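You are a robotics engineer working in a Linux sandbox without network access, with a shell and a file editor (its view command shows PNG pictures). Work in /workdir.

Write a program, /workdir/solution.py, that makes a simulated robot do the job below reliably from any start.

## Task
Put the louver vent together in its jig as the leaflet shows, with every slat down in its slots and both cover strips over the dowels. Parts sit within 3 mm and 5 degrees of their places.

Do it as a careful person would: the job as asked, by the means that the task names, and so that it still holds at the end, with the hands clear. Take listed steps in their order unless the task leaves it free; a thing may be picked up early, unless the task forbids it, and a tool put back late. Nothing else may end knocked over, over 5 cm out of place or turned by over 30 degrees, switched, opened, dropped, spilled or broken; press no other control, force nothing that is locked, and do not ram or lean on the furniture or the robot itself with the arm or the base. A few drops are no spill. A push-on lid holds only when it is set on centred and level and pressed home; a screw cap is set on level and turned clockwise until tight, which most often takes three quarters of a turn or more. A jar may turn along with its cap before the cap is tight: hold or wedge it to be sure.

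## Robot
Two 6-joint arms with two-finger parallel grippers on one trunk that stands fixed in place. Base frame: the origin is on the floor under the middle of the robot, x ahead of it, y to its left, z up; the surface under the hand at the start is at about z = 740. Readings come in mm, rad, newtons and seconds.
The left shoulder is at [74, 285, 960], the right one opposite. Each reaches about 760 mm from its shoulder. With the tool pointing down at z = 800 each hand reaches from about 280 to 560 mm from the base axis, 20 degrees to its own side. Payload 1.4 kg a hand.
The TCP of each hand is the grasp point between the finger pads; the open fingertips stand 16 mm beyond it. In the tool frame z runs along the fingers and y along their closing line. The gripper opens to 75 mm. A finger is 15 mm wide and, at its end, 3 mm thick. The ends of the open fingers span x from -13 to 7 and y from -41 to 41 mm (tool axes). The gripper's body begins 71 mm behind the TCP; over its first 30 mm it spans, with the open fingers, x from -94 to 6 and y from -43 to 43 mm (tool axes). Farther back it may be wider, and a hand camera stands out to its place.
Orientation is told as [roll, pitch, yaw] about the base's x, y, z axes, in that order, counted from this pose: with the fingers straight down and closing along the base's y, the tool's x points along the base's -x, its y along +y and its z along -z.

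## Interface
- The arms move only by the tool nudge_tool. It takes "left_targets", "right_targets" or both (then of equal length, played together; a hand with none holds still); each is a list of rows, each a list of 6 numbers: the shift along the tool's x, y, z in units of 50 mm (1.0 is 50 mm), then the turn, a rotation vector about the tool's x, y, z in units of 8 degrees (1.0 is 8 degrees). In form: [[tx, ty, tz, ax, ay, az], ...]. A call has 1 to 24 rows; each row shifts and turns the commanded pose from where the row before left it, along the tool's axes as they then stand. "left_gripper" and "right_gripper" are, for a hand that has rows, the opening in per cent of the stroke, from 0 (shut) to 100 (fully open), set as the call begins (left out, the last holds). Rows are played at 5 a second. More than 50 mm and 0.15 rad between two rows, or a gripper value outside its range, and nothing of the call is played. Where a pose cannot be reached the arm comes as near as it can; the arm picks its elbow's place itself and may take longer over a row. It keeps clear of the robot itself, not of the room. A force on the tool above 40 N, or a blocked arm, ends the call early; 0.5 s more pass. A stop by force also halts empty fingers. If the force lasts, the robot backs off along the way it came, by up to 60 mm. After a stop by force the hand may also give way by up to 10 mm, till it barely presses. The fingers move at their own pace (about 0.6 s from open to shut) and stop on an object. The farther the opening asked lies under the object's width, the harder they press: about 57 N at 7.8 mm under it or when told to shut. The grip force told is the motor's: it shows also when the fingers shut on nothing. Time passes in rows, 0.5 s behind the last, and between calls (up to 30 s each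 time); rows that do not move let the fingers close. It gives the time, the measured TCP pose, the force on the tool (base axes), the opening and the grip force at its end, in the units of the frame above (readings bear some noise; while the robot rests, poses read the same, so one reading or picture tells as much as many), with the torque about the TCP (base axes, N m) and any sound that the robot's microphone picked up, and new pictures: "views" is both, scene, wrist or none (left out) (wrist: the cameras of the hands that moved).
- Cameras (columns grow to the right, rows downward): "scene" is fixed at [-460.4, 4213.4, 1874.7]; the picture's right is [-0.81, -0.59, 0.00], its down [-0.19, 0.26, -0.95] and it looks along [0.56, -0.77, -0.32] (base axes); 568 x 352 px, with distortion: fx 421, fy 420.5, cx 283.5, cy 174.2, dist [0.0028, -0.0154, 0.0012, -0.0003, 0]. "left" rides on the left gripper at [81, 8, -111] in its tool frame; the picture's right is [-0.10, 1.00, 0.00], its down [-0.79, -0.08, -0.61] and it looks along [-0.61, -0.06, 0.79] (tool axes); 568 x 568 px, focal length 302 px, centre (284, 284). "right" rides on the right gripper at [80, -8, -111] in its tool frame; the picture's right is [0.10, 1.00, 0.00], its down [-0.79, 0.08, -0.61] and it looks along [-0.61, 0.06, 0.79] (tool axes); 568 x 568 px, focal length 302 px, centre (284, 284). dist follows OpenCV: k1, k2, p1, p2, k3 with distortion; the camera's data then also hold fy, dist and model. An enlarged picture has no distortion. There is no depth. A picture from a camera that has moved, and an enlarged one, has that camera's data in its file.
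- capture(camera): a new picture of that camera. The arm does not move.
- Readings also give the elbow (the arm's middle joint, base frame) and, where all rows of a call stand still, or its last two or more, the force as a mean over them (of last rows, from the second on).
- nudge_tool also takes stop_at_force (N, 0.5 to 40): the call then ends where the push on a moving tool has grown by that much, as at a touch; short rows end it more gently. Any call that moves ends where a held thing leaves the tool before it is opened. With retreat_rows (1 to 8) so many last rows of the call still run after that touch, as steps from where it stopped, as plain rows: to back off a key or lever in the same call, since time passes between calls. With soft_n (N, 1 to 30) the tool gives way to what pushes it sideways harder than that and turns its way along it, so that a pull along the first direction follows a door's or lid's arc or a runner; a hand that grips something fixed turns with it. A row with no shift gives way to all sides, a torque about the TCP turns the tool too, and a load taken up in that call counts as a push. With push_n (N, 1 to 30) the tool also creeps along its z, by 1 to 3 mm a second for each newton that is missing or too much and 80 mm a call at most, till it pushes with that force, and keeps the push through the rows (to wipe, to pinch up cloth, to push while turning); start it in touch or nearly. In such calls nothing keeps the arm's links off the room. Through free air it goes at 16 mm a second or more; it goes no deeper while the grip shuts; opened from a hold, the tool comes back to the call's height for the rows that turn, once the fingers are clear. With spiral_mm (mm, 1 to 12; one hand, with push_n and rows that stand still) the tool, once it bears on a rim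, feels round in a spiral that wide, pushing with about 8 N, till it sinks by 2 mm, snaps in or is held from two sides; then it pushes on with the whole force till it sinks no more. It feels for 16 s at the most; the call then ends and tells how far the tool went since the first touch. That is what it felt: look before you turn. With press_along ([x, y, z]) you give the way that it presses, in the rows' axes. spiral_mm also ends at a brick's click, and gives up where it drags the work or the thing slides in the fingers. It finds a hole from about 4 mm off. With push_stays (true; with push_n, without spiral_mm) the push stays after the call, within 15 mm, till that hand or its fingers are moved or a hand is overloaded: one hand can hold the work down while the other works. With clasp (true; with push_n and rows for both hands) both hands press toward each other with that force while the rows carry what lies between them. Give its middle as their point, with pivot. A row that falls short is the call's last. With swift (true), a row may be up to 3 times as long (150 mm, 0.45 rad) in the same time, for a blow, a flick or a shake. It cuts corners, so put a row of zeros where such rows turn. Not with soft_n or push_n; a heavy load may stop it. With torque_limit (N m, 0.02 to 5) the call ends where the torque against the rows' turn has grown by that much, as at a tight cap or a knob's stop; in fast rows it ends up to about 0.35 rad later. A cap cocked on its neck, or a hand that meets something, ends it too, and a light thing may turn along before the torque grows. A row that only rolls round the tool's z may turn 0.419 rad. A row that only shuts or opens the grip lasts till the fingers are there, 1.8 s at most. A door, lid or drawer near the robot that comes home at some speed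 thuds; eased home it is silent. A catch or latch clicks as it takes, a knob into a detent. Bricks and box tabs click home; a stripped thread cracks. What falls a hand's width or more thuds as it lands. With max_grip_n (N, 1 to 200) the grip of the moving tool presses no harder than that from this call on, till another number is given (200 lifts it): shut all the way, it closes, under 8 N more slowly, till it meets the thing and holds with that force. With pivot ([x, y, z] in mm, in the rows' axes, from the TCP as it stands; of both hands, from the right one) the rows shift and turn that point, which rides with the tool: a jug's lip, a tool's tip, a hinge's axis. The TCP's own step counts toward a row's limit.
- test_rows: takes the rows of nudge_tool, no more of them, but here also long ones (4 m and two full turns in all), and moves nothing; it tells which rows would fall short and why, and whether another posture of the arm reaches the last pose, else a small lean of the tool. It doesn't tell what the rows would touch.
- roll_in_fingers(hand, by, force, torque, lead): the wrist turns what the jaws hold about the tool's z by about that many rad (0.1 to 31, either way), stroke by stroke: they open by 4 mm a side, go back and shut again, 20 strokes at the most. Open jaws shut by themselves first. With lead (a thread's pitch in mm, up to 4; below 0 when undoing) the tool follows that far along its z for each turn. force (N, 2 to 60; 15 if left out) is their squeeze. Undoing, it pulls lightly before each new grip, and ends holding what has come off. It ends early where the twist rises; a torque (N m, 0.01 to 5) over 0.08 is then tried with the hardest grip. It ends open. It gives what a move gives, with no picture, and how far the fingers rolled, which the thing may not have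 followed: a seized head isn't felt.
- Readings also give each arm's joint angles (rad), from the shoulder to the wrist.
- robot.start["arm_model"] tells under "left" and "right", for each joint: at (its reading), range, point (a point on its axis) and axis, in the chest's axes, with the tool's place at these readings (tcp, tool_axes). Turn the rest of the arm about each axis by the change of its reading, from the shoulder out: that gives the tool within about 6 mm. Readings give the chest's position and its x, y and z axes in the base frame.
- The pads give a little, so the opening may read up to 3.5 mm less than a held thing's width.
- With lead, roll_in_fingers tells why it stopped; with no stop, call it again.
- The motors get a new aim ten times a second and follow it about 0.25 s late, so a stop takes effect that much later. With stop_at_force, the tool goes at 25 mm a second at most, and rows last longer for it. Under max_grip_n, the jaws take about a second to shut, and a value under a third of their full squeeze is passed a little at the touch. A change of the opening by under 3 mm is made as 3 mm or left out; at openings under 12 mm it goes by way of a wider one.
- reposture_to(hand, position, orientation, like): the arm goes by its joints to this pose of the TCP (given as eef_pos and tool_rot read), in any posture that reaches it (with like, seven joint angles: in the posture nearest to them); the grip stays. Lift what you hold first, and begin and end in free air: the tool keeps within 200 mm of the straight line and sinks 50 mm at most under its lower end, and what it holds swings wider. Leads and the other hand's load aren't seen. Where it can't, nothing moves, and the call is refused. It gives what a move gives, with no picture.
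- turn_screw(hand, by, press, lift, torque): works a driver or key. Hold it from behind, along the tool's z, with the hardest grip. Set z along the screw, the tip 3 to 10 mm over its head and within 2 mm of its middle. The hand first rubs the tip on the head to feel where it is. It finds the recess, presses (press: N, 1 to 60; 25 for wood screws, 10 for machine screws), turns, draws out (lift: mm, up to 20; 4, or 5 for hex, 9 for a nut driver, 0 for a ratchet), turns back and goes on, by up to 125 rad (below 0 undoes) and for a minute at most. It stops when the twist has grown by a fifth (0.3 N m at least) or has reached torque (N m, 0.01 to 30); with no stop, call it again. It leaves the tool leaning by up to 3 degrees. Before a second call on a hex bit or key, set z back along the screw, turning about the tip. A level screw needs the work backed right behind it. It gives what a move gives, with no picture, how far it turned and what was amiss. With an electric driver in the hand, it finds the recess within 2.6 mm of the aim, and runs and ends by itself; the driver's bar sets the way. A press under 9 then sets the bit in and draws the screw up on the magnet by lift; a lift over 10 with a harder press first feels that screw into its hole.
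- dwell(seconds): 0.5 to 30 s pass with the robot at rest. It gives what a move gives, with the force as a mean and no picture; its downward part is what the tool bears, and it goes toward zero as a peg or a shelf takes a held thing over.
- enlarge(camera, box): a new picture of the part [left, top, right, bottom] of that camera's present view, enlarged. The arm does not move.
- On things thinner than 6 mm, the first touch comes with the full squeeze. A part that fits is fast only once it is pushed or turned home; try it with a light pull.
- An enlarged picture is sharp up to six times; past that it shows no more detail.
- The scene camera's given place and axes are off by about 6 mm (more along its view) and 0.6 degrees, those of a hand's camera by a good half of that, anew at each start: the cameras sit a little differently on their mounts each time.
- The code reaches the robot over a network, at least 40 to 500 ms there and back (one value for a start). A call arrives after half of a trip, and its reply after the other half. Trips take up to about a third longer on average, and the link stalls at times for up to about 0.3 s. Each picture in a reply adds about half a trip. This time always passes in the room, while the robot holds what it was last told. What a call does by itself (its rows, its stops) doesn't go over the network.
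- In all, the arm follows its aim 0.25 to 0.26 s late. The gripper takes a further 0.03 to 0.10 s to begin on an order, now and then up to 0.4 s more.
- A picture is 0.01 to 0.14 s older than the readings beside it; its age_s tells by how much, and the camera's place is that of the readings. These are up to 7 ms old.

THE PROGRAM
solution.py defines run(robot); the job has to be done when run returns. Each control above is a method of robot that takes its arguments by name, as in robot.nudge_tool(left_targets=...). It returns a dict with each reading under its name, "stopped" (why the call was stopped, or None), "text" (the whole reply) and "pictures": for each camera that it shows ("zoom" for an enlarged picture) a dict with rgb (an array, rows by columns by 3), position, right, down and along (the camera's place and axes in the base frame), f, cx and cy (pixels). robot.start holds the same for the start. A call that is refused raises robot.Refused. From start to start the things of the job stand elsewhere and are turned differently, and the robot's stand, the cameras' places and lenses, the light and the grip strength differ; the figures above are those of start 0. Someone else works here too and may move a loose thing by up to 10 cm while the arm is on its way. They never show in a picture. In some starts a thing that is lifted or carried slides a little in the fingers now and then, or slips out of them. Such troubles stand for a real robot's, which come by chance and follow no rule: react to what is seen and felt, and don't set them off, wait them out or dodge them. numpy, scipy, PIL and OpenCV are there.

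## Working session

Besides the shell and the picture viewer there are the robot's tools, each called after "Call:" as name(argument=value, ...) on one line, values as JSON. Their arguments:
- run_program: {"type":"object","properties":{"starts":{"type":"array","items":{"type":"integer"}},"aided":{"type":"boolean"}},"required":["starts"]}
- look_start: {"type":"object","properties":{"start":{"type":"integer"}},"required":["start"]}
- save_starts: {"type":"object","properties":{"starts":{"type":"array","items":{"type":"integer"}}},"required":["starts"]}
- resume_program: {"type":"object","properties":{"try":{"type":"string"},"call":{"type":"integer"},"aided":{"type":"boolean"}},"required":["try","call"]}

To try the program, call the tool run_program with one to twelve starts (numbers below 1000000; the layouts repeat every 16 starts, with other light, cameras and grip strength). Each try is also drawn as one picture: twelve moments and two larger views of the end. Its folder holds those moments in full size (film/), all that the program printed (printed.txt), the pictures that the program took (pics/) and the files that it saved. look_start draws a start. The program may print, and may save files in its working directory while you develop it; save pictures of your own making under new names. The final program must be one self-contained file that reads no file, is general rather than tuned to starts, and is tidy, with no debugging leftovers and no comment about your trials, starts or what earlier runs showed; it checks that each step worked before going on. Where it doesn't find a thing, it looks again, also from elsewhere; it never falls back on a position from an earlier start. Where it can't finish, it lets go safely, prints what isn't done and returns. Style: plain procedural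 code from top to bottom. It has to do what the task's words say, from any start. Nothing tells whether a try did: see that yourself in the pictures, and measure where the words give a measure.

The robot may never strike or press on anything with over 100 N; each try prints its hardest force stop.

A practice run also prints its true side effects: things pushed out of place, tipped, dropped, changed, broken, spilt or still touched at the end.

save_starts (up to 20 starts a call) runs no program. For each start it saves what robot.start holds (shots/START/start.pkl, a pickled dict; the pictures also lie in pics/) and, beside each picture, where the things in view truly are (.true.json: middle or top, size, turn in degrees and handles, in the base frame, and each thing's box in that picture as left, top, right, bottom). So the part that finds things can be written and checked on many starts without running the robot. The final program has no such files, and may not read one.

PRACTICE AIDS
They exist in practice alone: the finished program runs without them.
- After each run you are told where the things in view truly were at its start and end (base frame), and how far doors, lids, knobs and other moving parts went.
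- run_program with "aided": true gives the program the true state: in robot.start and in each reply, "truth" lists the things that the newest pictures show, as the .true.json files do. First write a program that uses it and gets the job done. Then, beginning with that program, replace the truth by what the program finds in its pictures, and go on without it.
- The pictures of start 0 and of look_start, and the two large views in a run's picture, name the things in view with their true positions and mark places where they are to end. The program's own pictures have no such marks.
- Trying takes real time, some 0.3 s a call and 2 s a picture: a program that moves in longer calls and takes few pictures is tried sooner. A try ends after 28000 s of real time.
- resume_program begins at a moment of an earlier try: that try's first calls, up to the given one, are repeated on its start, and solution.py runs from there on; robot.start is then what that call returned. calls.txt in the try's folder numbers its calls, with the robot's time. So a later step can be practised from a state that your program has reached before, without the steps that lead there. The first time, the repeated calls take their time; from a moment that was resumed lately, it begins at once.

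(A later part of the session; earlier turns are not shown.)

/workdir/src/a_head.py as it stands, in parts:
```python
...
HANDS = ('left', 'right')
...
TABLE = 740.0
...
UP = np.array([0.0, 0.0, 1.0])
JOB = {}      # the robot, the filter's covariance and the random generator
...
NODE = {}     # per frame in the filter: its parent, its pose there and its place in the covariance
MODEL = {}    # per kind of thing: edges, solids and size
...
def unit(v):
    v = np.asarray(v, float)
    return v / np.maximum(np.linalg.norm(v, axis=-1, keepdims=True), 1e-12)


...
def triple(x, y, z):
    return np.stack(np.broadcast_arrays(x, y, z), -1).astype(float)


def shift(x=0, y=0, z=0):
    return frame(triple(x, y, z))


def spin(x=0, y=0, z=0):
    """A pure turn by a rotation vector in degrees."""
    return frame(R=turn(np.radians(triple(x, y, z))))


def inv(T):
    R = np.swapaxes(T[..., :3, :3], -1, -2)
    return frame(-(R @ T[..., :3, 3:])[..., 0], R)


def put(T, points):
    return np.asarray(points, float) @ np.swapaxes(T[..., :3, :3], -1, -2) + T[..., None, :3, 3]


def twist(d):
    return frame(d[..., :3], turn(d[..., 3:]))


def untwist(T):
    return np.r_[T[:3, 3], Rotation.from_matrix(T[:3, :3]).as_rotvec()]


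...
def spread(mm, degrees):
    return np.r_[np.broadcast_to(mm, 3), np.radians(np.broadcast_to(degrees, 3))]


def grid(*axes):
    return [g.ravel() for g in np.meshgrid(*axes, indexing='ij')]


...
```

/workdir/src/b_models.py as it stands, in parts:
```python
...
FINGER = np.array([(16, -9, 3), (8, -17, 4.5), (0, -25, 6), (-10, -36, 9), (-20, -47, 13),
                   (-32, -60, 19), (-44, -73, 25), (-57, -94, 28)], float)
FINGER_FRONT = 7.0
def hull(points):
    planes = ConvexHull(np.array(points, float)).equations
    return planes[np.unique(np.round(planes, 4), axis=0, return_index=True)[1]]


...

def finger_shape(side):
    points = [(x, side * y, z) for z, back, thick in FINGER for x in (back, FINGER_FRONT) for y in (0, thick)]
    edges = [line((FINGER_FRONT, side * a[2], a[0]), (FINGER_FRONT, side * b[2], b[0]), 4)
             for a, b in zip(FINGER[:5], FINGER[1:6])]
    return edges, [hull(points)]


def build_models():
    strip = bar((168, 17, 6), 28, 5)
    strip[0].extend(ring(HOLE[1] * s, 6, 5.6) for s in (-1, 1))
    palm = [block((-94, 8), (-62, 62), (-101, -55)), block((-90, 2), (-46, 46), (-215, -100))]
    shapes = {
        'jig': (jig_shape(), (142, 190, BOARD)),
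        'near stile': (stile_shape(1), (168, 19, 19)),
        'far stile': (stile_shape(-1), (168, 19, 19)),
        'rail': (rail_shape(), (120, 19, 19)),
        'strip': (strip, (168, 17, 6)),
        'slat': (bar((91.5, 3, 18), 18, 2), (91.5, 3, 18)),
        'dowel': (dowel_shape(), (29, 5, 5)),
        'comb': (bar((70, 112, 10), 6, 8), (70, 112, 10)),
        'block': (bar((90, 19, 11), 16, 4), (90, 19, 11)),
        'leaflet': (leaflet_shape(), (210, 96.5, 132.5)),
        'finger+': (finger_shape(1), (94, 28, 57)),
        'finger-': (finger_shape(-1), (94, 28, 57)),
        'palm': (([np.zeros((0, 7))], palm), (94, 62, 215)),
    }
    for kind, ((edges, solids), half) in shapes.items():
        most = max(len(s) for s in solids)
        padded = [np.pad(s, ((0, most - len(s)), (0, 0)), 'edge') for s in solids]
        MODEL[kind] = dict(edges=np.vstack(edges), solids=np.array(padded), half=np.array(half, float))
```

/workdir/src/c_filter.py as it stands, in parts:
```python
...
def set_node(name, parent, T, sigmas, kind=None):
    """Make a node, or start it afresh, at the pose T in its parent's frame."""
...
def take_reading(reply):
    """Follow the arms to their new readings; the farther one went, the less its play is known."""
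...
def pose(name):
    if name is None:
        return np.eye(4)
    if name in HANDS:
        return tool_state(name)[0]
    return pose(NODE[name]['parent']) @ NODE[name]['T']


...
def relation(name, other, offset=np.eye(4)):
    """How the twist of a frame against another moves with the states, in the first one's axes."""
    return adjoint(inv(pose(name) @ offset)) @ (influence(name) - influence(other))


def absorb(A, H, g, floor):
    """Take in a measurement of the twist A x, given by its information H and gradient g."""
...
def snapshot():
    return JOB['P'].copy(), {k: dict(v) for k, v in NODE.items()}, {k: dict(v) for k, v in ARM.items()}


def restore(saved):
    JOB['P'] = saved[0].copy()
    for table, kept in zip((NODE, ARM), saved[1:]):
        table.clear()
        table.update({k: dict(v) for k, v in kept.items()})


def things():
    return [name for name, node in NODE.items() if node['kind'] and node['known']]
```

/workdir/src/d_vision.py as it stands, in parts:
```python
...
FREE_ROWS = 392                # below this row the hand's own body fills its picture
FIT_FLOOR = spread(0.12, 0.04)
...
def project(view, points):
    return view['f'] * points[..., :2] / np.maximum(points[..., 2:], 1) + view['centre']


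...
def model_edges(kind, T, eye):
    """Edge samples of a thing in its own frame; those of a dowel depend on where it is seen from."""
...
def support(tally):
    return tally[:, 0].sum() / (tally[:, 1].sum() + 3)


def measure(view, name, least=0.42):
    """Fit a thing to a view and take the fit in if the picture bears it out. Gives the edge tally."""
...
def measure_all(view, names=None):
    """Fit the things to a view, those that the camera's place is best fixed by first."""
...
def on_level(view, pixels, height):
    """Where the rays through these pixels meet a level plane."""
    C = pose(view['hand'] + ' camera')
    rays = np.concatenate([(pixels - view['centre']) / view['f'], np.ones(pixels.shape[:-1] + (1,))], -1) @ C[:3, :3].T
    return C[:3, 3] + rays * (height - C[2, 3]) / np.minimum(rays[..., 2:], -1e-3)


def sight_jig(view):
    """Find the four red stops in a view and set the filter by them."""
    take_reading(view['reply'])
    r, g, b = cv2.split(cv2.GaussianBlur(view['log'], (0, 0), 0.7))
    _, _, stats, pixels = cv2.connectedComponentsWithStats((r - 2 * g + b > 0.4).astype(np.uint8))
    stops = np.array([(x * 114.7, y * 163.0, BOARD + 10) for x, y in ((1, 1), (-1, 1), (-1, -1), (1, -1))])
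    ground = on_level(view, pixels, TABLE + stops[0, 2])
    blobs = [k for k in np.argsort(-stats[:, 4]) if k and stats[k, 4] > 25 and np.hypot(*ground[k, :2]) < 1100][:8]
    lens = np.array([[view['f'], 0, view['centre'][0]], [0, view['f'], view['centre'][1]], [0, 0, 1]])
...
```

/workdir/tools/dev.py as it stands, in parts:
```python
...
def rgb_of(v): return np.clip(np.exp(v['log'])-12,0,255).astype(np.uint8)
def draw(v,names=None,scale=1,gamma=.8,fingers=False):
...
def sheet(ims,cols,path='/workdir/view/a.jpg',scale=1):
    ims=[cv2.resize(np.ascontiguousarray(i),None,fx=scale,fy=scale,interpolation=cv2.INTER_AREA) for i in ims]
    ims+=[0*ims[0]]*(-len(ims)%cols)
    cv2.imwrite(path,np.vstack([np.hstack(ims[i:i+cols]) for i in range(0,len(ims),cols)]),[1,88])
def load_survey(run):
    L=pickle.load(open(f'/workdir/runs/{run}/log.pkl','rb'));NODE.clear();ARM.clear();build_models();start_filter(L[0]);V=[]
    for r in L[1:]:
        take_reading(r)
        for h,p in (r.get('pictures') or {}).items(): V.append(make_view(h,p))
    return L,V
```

View /workdir/view/a.jpg

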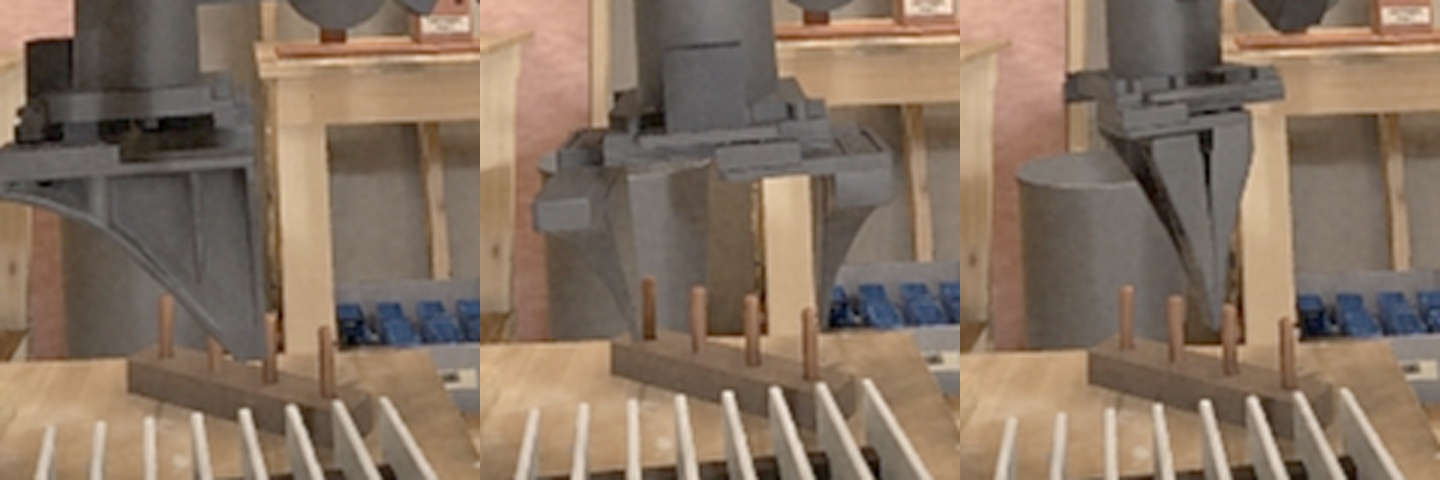

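```bash
cd /workdir; cat > /tmp/t1.py <<'EOF'
exec(open('/workdir/tools/dev.py').read())
ims=[]
for s in range(8,16):
    L,V=load_survey(f'008_start{s}');sv=snapshot();o=[]
    for v in V: o.append(int(sight_jig(v)));restore(sv)
    print(s,o)
    if s in(8,9,10): ims+=[draw(V[k],[]) for k in (0,3,7,8)]
sheet(ims,4,scale=.55)
EOF
python3 /tmp/t1.py
```

```text
8 [0, 0, 0, 0, 0, 0, 0, 0, 0, 0, 0, 0, 0]
9 [0, 0, 0, 0, 0, 0, 0, 0, 0, 0, 0, 0, 0]
10 [0, 0, 0, 0, 0, 0, 0, 0, 0, 0, 0, 0, 0]
11 [1, 0, 0, 0, 0, 0, 0, 0, 0, 0, 0, 0, 0]
12 [0, 0, 0, 0, 0, 0, 0, 0, 0, 0, 0, 0, 0]
13 [0, 0, 0, 0, 0, 0, 0, 0, 0, 0, 0, 0, 0]
14 [1, 0, 0, 0, 0, 0, 0, 1, 0, 0, 0, 0, 0]
15 [1, 0, 0, 0, 0, 0, 0, 0, 0, 0, 0, 0, 0]
```

View /workdir/view/a.jpg

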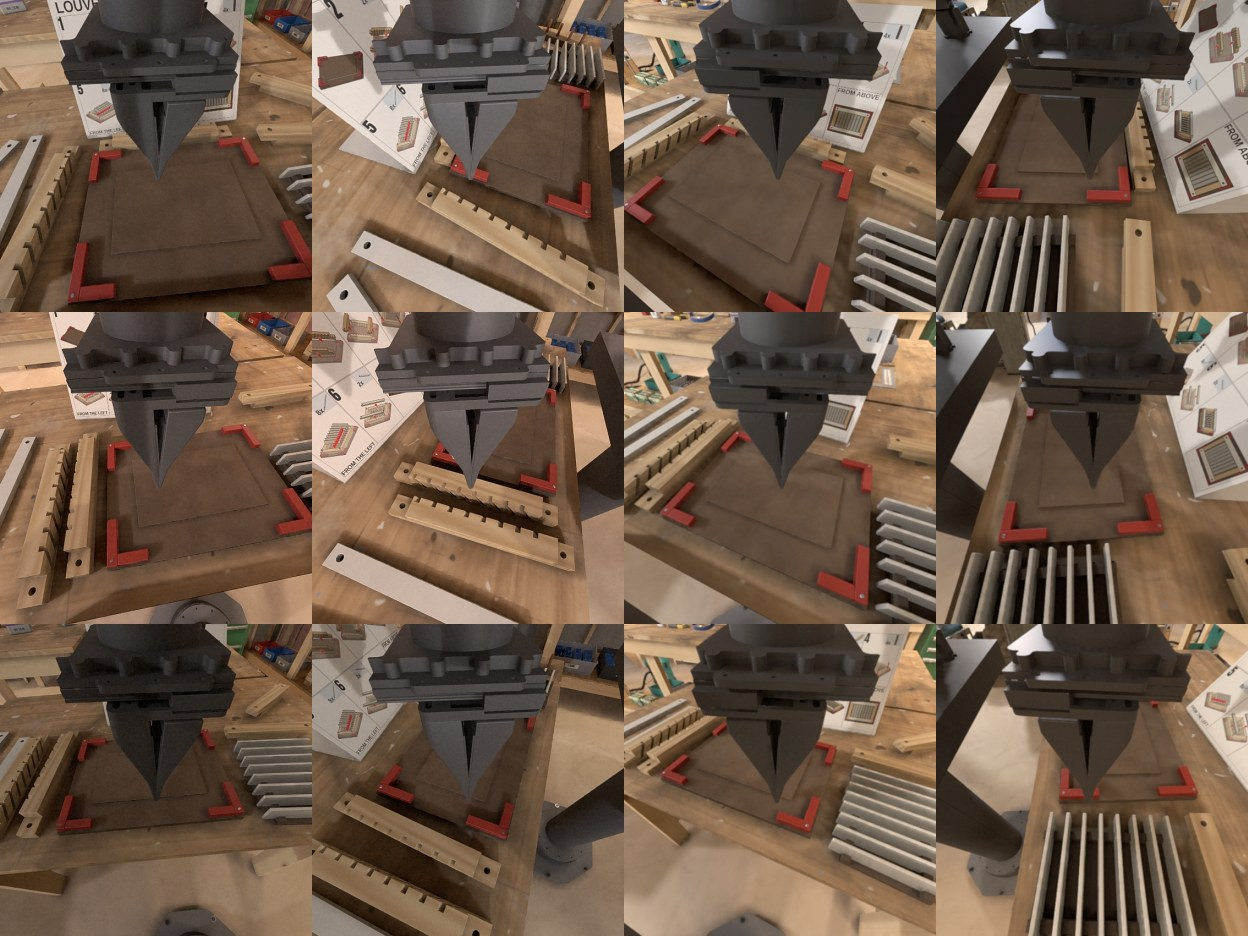

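```bash
cd /workdir; python3 - <<'EOF'
s=open('src/d_vision.py').read()
i=s.index('def sight_jig')
s=s[:i]+'''def off_stops(points):
    """How far points in the jig's frame lie beside the middle lines of its stops."""
    x, y = np.abs(points[..., 0]) - STOP[0] - 8.5, np.abs(points[..., 1]) - STOP[1] - 8.5
    return np.minimum(np.hypot(x - np.clip(x, -54, 0), y), np.hypot(x, y - np.clip(y, -53, 0)))


def sight_jig(view):
    """Lay the stops over the red pixels of a view, then fit the jig's edges. True if they hold."""
    take_reading(view['reply'])
    saved, camera, rng = snapshot(), view['hand'] + ' camera', JOB['rng']
    r, g, b = cv2.split(cv2.GaussianBlur(view['log'], (0, 0), 0.7))
    pixels = np.argwhere((r - 2 * g + b)[:FREE_ROWS] > 0.4)[:, ::-1]
    ground = on_level(view, pixels, TABLE + BOARD + 10)
    near = np.flatnonzero(np.hypot(ground[:, 0], ground[:, 1]) < 1000)
    if len(near) < 200:
        return False
    near = rng.choice(near, 150, p=unit(np.linalg.norm(ground[near] - pose(camera)[:3, 3], axis=1)) ** 2)
    if 'jig' not in NODE:
        middle = np.percentile(ground[near], [10, 90], axis=0).mean(0)
        set_node('jig', None, shift(*middle[:2], TABLE), spread((70, 70, 0), (0, 0, 15)), 'jig')
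    A, eye = relation('jig', camera), inv(pose('jig')) @ pose(camera)
    rays = np.c_[(pixels[near] - view['centre']) / view['f'], np.ones(len(near))]
    root = np.linalg.cholesky(A @ JOB['P'] @ A.T)
    draws = rng.standard_normal((6000, 6))
    for width in np.geomspace(40, 7, 14):
        eyes = inv(twist(draws @ root.T)) @ eye
        way = rays @ np.swapaxes(eyes[:, :3, :3], 1, 2)
        hits = eyes[:, None, :3, 3] + way * (BOARD + 10 - eyes[:, None, 2:3, 3]) / np.minimum(way[..., 2:], -1e-3)
        score = np.exp(-0.5 * (off_stops(hits) / width) ** 2).sum(1) - 0.6 * (draws ** 2).sum(1)
        order = np.argsort(-score)[:60]
        best, hits = draws[order], hits[order[0]]
        draws = best[rng.integers(60, size=1200)] + rng.multivariate_normal(np.zeros(6), 0.7 * np.cov(best.T), 1200)
    met = hits[off_stops(hits) < 14]
    if (np.bincount((met[:, :2] > 0) @ [1, 2], minlength=4) > 4).sum() >= 3:
        seen, H = inv(eye) @ twist(root @ best[0]), np.diag(spread(5, 1.5) ** -2.0)
        for last in (False, False, True):
            P = JOB['P'].copy()
            absorb(relation('jig', camera), H, H @ untwist(inv(pose('jig')) @ pose(camera) @ seen), FIT_FLOOR)
            JOB['P'] = JOB['P'] if last else P
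        if support(measure(view, 'jig')) > 0.5:
            return True
    restore(saved)
    return False
'''
open('src/d_vision.py','w').write(s)
EOF
cat > /tmp/t1.py <<'EOF'
exec(open('/workdir/tools/dev.py').read())
for s in range(8,16):
    t=time.time();L,V=load_survey(f'008_start{s}');sv=snapshot();o=[]
    for k in (0,1,2,3,7,8): o.append(int(sight_jig(V[k])));restore(sv)
    t=time.time();ok=[sight_jig(V[0]),sight_jig(V[7])];S=[]
    if not ok[0]: print(s,o);continue
    for v in V:
        T=measure_all(v)['jig'];S.append(f'{support(T):.2f}/{int(T[:,1].sum())}')
    print(s,o,ok,untwist(pose('jig'))[[0,1,5]]*[1,1,57.3],*S,round(time.time()-t,1))
    if s==10:
        ims=[]
        for v in V[:12]: take_reading(v['reply']);measure_all(v);ims.append(draw(v,fingers=True))
        sheet(ims,4,scale=.62)
EOF
python3 /tmp/t1.py
```

```text
8 [1, 0, 0, 0, 1, 0] [True, True] [343.76  78.05   1.11] 0.69/263 0.70/139 0.66/122 0.62/120 0.67/54 0.58/49 0.66/135 0.67/241 0.63/140 0.63/47 0.68/63 0.67/43 0.70/132 0.4
9 [1, 0, 0, 0, 1, 1] [True, True] [387.65  30.37   0.73] 0.70/233 0.69/145 0.68/143 0.68/78 0.67/52 0.62/46 0.70/141 0.63/238 0.60/165 0.57/62 0.61/71 0.58/65 0.58/121 0.4
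10 [1, 1, 0, 1, 1, 0] [True, True] [490.2  130.71   1.2 ] 0.68/202 0.69/227 0.74/100 0.69/149 0.70/105 0.70/129 0.63/87 0.63/194 0.60/98 0.00/0 0.57/82 0.00/0 0.60/77 0.4
11 [1, 0, 1, 1, 1, 0] [True, True] [388.54  77.97   1.13] 0.71/264 0.69/149 0.68/114 0.73/141 0.71/64 0.65/78 0.69/154 0.69/236 0.69/139 0.56/47 0.68/69 0.66/52 0.70/145 0.4
12 [1, 0, 1, 1, 1, 0] [True, True] [334.5  120.47   0.34] 0.67/270 0.65/141 0.63/127 0.61/195 0.66/62 0.61/66 0.61/141 0.69/200 0.70/95 0.55/12 0.66/54 0.00/0 0.74/132 0.4
13 [1, 1, 1, 1, 1, 0] [True, True] [485.3  125.18   0.41] 0.61/203 0.60/216 0.61/93 0.58/140 0.62/108 0.60/131 0.52/92 0.61/180 0.52/84 0.00/0 0.50/93 0.00/0 0.64/71 0.5
14 [1, 0, 1, 1, 1, 0] [True, True] [340.36  72.7    0.1 ] 0.71/273 0.66/139 0.66/126 0.64/128 0.74/48 0.65/48 0.69/135 0.68/233 0.63/137 0.66/50 0.65/65 0.63/60 0.70/129 0.4
15 [1, 0, 1, 1, 1, 0] [True, True] [332.06 115.45  -1.05] 0.65/270 0.62/141 0.61/137 0.57/198 0.55/62 0.58/66 0.60/150 0.62/210 0.65/97 0.00/0 0.59/57 0.00/0 0.66/134 0.4
```

```bash
cd /workdir; python3 - <<'EOF'
s=open('src/c_filter.py').read()
s=s.replace('''def things():
    return [name for name, node in NODE.items() if node['kind'] and node['known']]''','''def known(name):
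    return name is None or name in HANDS or NODE[name]['known'] and known(NODE[name]['parent'])


def things():
    return [name for name, node in NODE.items() if node['kind'] and known(name)]


def family(name):
    """A thing and what stands in it."""
    return [name] + [n for n, node in NODE.items() if node['parent'] == name and node['known']]''')
open('src/c_filter.py','w').write(s)
EOF
cat >> src/d_vision.py <<'EOF'


def prepare_search(view):
    """Straight segments of a view, and how strongly it shows an edge of each of eight directions."""
    if 'segments' in view:
        return
    smooth = cv2.GaussianBlur(view['log'], (0, 0), 0.8)
    gx, gy = (cv2.Sobel(smooth, cv2.CV_32F, a, 1 - a) / 8 for a in (1, 0))
    xx, xy, yy = (cv2.GaussianBlur((a * b).mean(2), (0, 0), 0.8) for a, b in ((gx, gx), (gx, gy), (gy, gy)))
    maps = []
    for t in np.arange(8) * np.pi / 4:
        power = np.maximum(1.5 * ((xx - yy) * np.cos(t) + 2 * xy * np.sin(t)) - (xx + yy) / 2, 0)
        maps.append(cv2.GaussianBlur(power / (power + 0.045 ** 2), (0, 0), 1.0))
    free = np.ones(xx.shape, np.uint8)
    free[int(view['centre'][1] + view['horizon'] * view['f']):] = 0
    camera = inv(NODE[view['hand'] + ' camera']['T'])
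    for side in (-1, 1):
        points = finger_points(side) + (0, side * view['reply'][view['hand'] + '_width'] / 2, 0)
        cv2.fillConvexPoly(free, cv2.convexHull(project(view, put(camera, points)).astype(np.int32)), 0)
    free = cv2.erode(free, np.ones((9, 9), np.uint8), borderValue=0)
    view['maps'] = np.where(free, np.array(maps), -1).astype(np.float16)
    grey = cv2.normalize(smooth.mean(2), None, 0, 255, cv2.NORM_MINMAX).astype(np.uint8)
    found = cv2.createLineSegmentDetector(cv2.LSD_REFINE_STD, 0.8, 0.6, 1.2).detect(grey)[0]
    ends = np.zeros((0, 2, 2)) if found is None else found.reshape(-1, 2, 2).astype(float)
    middle = np.clip(ends.mean(1), 0, len(free) - 1).astype(int)
    view['segments'] = ends[(np.linalg.norm(ends[:, 0] - ends[:, 1], axis=1) > 20) & (free[middle[:, 1], middle[:, 0]] > 0)]


def top_outline(name, rest):
    """About a hundred samples of the upper edges of a thing at rest, with those of the slats in it."""
    kind, rows = NODE[name]['kind'], []
    members = [(rest, kind)]
    if kind == 'comb':
        members = [(rest @ NODE[n]['T'], 'slat') for n in family(name)[1:]]
    for T, kind in members:
        edges = model_edges(kind, T, T[:3, 3] + 1000 * UP)
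        edges = np.c_[put(T, edges[:, :3]), edges[:, 3:6] @ T[:3, :3].T, edges[:, 6]]
        upper = (edges[:, 2] > T[2, 3] - 0.1) & (np.abs(edges[:, 5]) < 0.1)
        rows.append(edges[upper | (kind == 'leaflet')])
    edges = np.vstack(rows)
    lengthwise = np.abs(edges[:, 3]) > 0.99
    level = edges[lengthwise, 2].max()
    guides = np.unique(np.round(edges[lengthwise & (edges[:, 2] > level - 0.1), 1], 1))
    guides = guides if len(members) > 1 else guides[[0, -1]]
    edges[:, 6] = np.where(lengthwise, 0.6 / lengthwise.sum(), 0.4 / max((~lengthwise).sum(), 1))
    edges = edges[JOB['rng'].permutation(len(edges))[:100]]
    return edges, guides, level


def outline_score(view, C, edges, places, height):
    """Evidence of a view for an outline at each place (x, y, yaw), and the share of it that is seen."""
    seen = inv(C) @ shift(places[:, 0], places[:, 1], height) @ spin(z=places[:, 2])
    pixels = project(view, put(seen, edges[:, :3]))
    tangents = project(view, put(seen, edges[:, :3] + edges[:, 3:6])) - pixels
    way = np.rint(np.arctan2(tangents[..., 0], -tangents[..., 1]) * 8 / np.pi).astype(int) % 8
    pixels = np.clip(np.rint(pixels), 0, len(view['log']) - 1).astype(int)
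    value = view['maps'][way, pixels[..., 1], pixels[..., 0]].astype(float)
    weights = edges[:, 6] / edges[:, 6].sum()
    return np.maximum(value, 0) @ weights, (value >= 0) @ weights


def distinct(places, score, count, mm, degrees):
    """The best places, no two of them alike."""
    kept, order = [], np.argsort(-score)[:3000]
    while len(order) and len(kept) < count:
        kept.append(order[0])
        d = places[order] - places[order[0]]
        order = order[(np.hypot(d[:, 0], d[:, 1]) > mm) | (np.abs((d[:, 2] + 180) % 360 - 180) > degrees)]
    return places[kept], score[kept]


def likely_places(name, views, rest, floor):
    """Poses at which a thing's outline, laid along straight segments, fits all the views best."""
    edges, guides, level = top_outline(name, rest)
    height = floor + np.abs(rest[2, :3]) @ MODEL[NODE[name]['kind']]['half']
    half, cameras, found = np.abs(edges[:, 0]).max(), [], [np.zeros((0, 3))]
    turns = (0, 180) if 'stile' in NODE[name]['kind'] or len(guides) > 2 else (0,)
    for view in views:
        take_reading(view['reply'])
        prepare_search(view)
        cameras.append(pose(view['hand'] + ' camera'))
        places = []
        for a, b in on_level(view, view['segments'], height + level)[..., :2] @ [1, 1j]:
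            spare = half + 8 - abs(b - a) / 2
            if 0 < spare < 0.8 * half + 8 and abs(a + b) < 2200:
                slide, guide, flip = grid(np.arange(-spare, spare, 4), guides, turns)
                yaw = np.angle(b - a) + np.radians(flip)
                middle = (a + b) / 2 + (slide - 1j * guide) * np.exp(1j * yaw)
                places.append(np.c_[middle.real, middle.imag, np.degrees(yaw)])
        if places:
            places = np.vstack(places)
            places = places[vacant(name, places, rest, floor)]
            value, share = outline_score(view, cameras[-1], edges[:50], places, height)
            found.append(distinct(places, (value + 0.06) / (share + 0.4), 25, 8, 3)[0])
    places = np.vstack(found)

    def overall(places):
        value, share = np.sum([outline_score(v, C, edges, places, height) for v, C in zip(views, cameras)], 0)
        return (value + 0.06) / (share + 0.6)

    score = overall(places)
    for count, stride in ((40, 3.0), (20, 2.0), (10, 1.0)):
        places, score = distinct(places, score, count, 10, 4)
        places = np.repeat(places, 20, 0)
        steps = JOB['rng'].standard_normal(places.shape) * stride * (1, 1, 30 / half)
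        places = places + steps * (np.arange(len(places)) % 20 > 0)[:, None]
        score = overall(places)
    places, score = distinct(places, score, 5, 14, 5)
    return list(zip(score, shift(places[:, 0], places[:, 1], height) @ spin(z=places[:, 2]) @ rest))


def vacant(name, places, rest, floor):
    """Whether the middle line of a thing at each place is clear of the other things."""
    half = np.abs(rest[:3, :3]) @ MODEL[NODE[name]['kind']]['half']
    spine = triple(np.linspace(-0.9, 0.9, 7) * half[0], 0, 0)
    points = put(shift(places[:, 0], places[:, 1], floor + 4) @ spin(z=places[:, 2]), spine)
    free = (places[:, 0] > 100) & (np.abs(places[:, 1]) < 900)
    for other in things():
        if other not in family(name):
            inside = np.abs(put(inv(pose(other)), points)) < MODEL[NODE[other]['kind']]['half'] - 2
            free &= ~inside.all(-1).any(-1)
    return free


def rest_on(name, T, mm, degrees):
    """Start a thing afresh at a pose in the room, lying level there."""
    upright = np.abs(T[2, :3]) ** 2
    sigmas = spread(mm + (0.25 - mm) * upright, 0.12 + (degrees - 0.12) * upright)
    set_node(name, 'jig', inv(pose('jig')) @ T, sigmas)


def find(name, views, rests=((np.eye(4), TABLE),), least=0.5):
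    """Look for a thing all over these views, in each way that it may lie. True if it was found."""
    NODE[name]['known'] = False
    guesses = sorted((g for rest, floor in rests for g in likely_places(name, views, rest, floor)), key=lambda g: -g[0])
    saved, best = snapshot(), (least, None)
    for rough, T in guesses[:5]:
        if rough < 0.75 * guesses[0][0]:
            break
        rest_on(name, T, 2.5, 150 / MODEL[NODE[name]['kind']]['half'][0])
        members = [n for n in family(name) if NODE[n]['kind'] != 'comb']
        tally = sum(sum(measure_all(view, members).values()) for view in views)
        score = (tally[:, 0] / (tally[:, 1] + 8)) @ (0.6, 0.4)
        if 'DBG' in JOB: print('   ', name, round(rough, 2), round(score, 2), tally[:, 0] / (tally[:, 1] + 8), tally[:, 1], T[:2, 3], round(np.degrees(np.arctan2(T[1, 0], T[0, 0]))))
        if score > best[0]:
            best = score, snapshot()
        restore(saved)
    if best[1]:
        restore(best[1])
    JOB['score'] = best[0], guesses[0][0] if guesses else 0
    return bool(best[1])


def list_things():
    """Name all the things of the job; the slats and dowels begin in their holders."""
    for name in ('leaflet', 'comb', 'block', 'near stile', 'far stile', 'rail 1', 'rail 2', 'strip 1', 'strip 2'):
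        set_node(name, 'jig', np.eye(4), np.zeros(6), name.rstrip(' 12'))
        NODE[name]['known'] = False
    for k in range(8):
        set_node(f'slat {k + 1}', 'comb', shift(0, 28 * k - 98, 16), spread((1, 0.4, 0.2), (1.5, 0.1, 0.3)), 'slat')
    for k in range(4):
        set_node(f'dowel {k + 1}', 'block', shift(45 * k - 67.5, 0, 23) @ spin(y=-90),
                 spread((0.2, 0.6, 0.6), (0, 1.5, 1.5)), 'dowel')
EOF
python3 - <<'EOF'
s=open('/workdir/src/b_models.py').read()
s=s.replace('''def finger_shape(side):
    points = [(x, side * y, z) for z, back, thick in FINGER for x in (back, FINGER_FRONT) for y in (0, thick)]
''','''def finger_points(side):
    return np.array([(x, side * y, z) for z, back, thick in FINGER for x in (back, FINGER_FRONT) for y in (0, thick)])


def finger_shape(side):
''').replace("return edges, [hull(points)]","return edges, [hull(finger_points(side))]")
open('/workdir/src/b_models.py','w').write(s)
EOF
cat >> tools/dev.py <<'EOF'
def truth_of(L):
    T={}
    for r in L:
        tr=r.get('truth') or []
        for t in (tr['things'] if isinstance(tr,dict) else tr): T[(t['name'],tuple(t['centre']))]=t
    return list(T.values())
def miss(name,TR):
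    key=NODE[name]['kind'].split()[-1];c=[t for t in TR if t['name'].endswith(key)]
    if not c: return np.full(2,np.nan)
    d=[pose(name)[:2,3]-t['centre'][:2] for t in c];return min(d,key=np.linalg.norm)
EOF
cat > /tmp/t2.py <<'EOF'
exec(open('/workdir/tools/dev.py').read())
for s in map(int,sys.argv[1].split(',')):
    t=time.time();L,V=load_survey(f'008_start{s}');TR=truth_of(L)
    sight_jig(V[0]);sight_jig(V[7])
    for v in V: measure_all(v)
    list_things();o=[]
    if len(sys.argv)>2: JOB['DBG']=1
    for n in ('comb','near stile','far stile','strip 1','strip 2','rail 1','rail 2','block','leaflet'):
        ok=find(n,V,least=.3);o.append(f"{n} {JOB['score'][1]:.2f} {JOB['score'][0]:.2f} {miss(n,TR).round().astype(int) if ok and n not in('comb','block','leaflet') else pose(n)[:2,3].round()}")
    print(s,round(time.time()-t),*o,sep=' | ')
ims=[]
for v in V[:12]: measure_all(v);ims.append(draw(v))
sheet(ims,4,scale=.62)
EOF
python3 /tmp/t2.py 10 d
```

```text
    comb 0.7 0.79 [0.82 0.75] [1558.  598.] [ 446.15 -191.95] -92
    comb 0.68 0.71 [0.75 0.66] [1608.  634.] [ 473.61 -193.28] -92
    comb 0.65 0.71 [0.74 0.66] [1519.  570.] [ 418.17 -190.79] -92
    comb 0.65 0.79 [0.82 0.75] [1559.  598.] [ 445.75 -191.26] 88
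    comb 0.61 0.71 [0.74 0.66] [1519.  570.] [ 417.76 -189.84] 88
    near stile 0.59 0.61 [0.74 0.43] [565. 456.] [500.39 463.51] -179
    near stile 0.55 0.69 [0.73 0.63] [787. 428.] [511.34 374.34] -1
    near stile 0.52 0.51 [0.64 0.31] [735.5 678. ] [511.86 374.67] 179
    near stile 0.45 0.61 [0.73 0.44] [433.5 259. ] [502.37 463.02] 1
    far stile 0.61 0.75 [0.82 0.66] [633.5 358. ] [497.35 465.73] 1
    far stile 0.48 0.54 [0.64 0.39] [648. 375.] [465.88 464.66] 2
    far stile 0.47 0.59 [0.72 0.4 ] [442.5 293. ] [496.84 465.16] -178
    strip 1 0.66 0.77 [0.82 0.69] [183.  82.] [501.81 528.82] -179
    strip 1 0.66 0.77 [0.82 0.69] [183.  82.] [501.38 528.53] 1
    strip 1 0.64 0.76 [0.86 0.62] [164.  62.] [538.58 618.  ] 179
    strip 1 0.63 0.76 [0.86 0.62] [164.  63.] [539.56 617.1 ] -1
    strip 2 0.64 0.76 [0.86 0.62] [164.  63.] [539.23 617.18] 179
    strip 2 0.63 0.76 [0.86 0.62] [164.  63.] [539.04 616.43] -1
    rail 1 0.49 0.65 [0.7  0.59] [370. 177.] [ 605.47 -214.  ] 88
    rail 1 0.49 0.65 [0.7  0.59] [370. 177.] [ 606.03 -213.74] -92
    rail 1 0.42 0.42 [0.59 0.16] [251.5 151. ] [ 567.71 -211.87] 88
    rail 1 0.42 0.41 [0.59 0.15] [254.5 152. ] [ 568.32 -214.07] -92
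    rail 1 0.41 0.4 [0.55 0.16] [261. 152.] [ 568.15 -194.44] 88
    rail 2 0.42 0.41 [0.59 0.14] [235.5 146. ] [ 568.63 -212.69] 88
    rail 2 0.41 0.4 [0.58 0.15] [244.5 148. ] [ 568.9  -212.81] -92
    rail 2 0.41 0.68 [0.73 0.6 ] [162.5  70. ] [ 781.09 -294.99] -50
    rail 2 0.41 0.68 [0.73 0.6 ] [162.5  70. ] [ 780.72 -295.52] 130
    rail 2 0.41 0.4 [0.55 0.16] [267. 151.] [ 569.35 -193.91] 88
    block 0.43 0.17 [0.14 0.22] [476. 100.] [ 580.42 -201.86] 88
    block 0.43 0.16 [0.13 0.2 ] [476. 100.] [ 580.64 -201.76] -92
    block 0.43 0.2 [0.16 0.26] [494. 140.] [ 581.36 -178.84] -92
    block 0.42 0.2 [0.15 0.27] [497. 141.] [ 581.47 -177.79] 87
    block 0.41 0.23 [0.16 0.35] [538. 136.] [ 583.02 -140.06] -92
    leaflet 0.6 0.71 [0.86 0.49] [114.  30.] [846.82  77.11] -83
    leaflet 0.56 0.63 [0.86 0.28] [112.  30.] [848.4   63.03] -83
    leaflet 0.54 0.55 [0.84 0.1 ] [116.  29.] [844.57  91.02] -83
    leaflet 0.54 0.57 [0.83 0.18] [107.  30.] [851.66  48.56] -82
    leaflet 0.52 0.56 [0.79 0.22] [102.  24.] [852.7   32.53] -82
10 | 11 | comb 0.70 0.79 [ 447. -189.] | near stile 0.59 0.69 [-28  19] | far stile 0.61 0.75 [-31  18] | strip 1 0.66 0.77 [-33  17] | strip 2 0.64 0.76 [-35  18] | rail 1 0.49 0.65 [-9 20] | rail 2 0.42 0.68 [-6 26] | block 0.43 0.30 [490. 137.] | leaflet 0.60 0.71 [846.  78.]
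```

View /workdir/view/a.jpg

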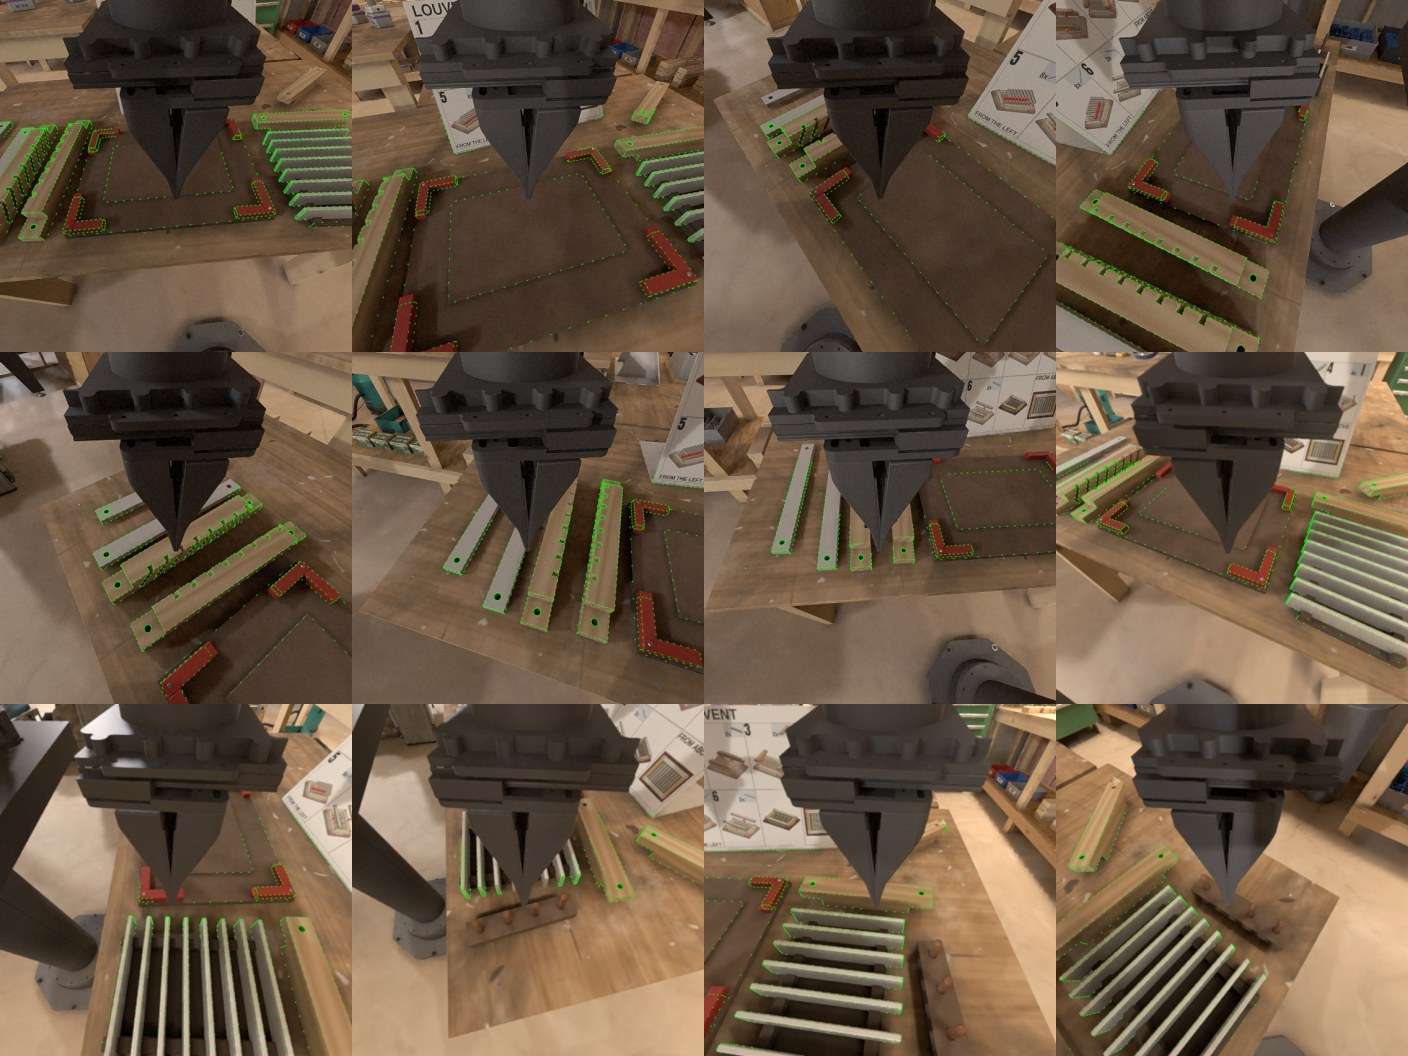

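```bash
cd /workdir; cat > /tmp/t3.py <<'EOF'
exec(open('/workdir/tools/dev.py').read())
ims=[]
for s in (8,10,13,15):
    L,V=load_survey(f'008_start{s}')
    v=V[12];r,g,b=cv2.split(cv2.GaussianBlur(v['log'],(0,0),.8))
    def th(m): return m-cv2.medianBlur(np.clip(m*100+100,0,255).astype(np.uint8),41)/100+1
    o=[rgb_of(v)[...,::-1]]+[cv2.cvtColor(np.clip(100+th(m)*600,0,255).astype(np.uint8),cv2.COLOR_GRAY2BGR) for m in (r-g,r-b)]
    ims.append(np.vstack([i[100:400,0:330][::-1,::-1] for i in o]))
sheet(ims,4)
EOF
python3 /tmp/t3.py
```

```text
(no output)
```

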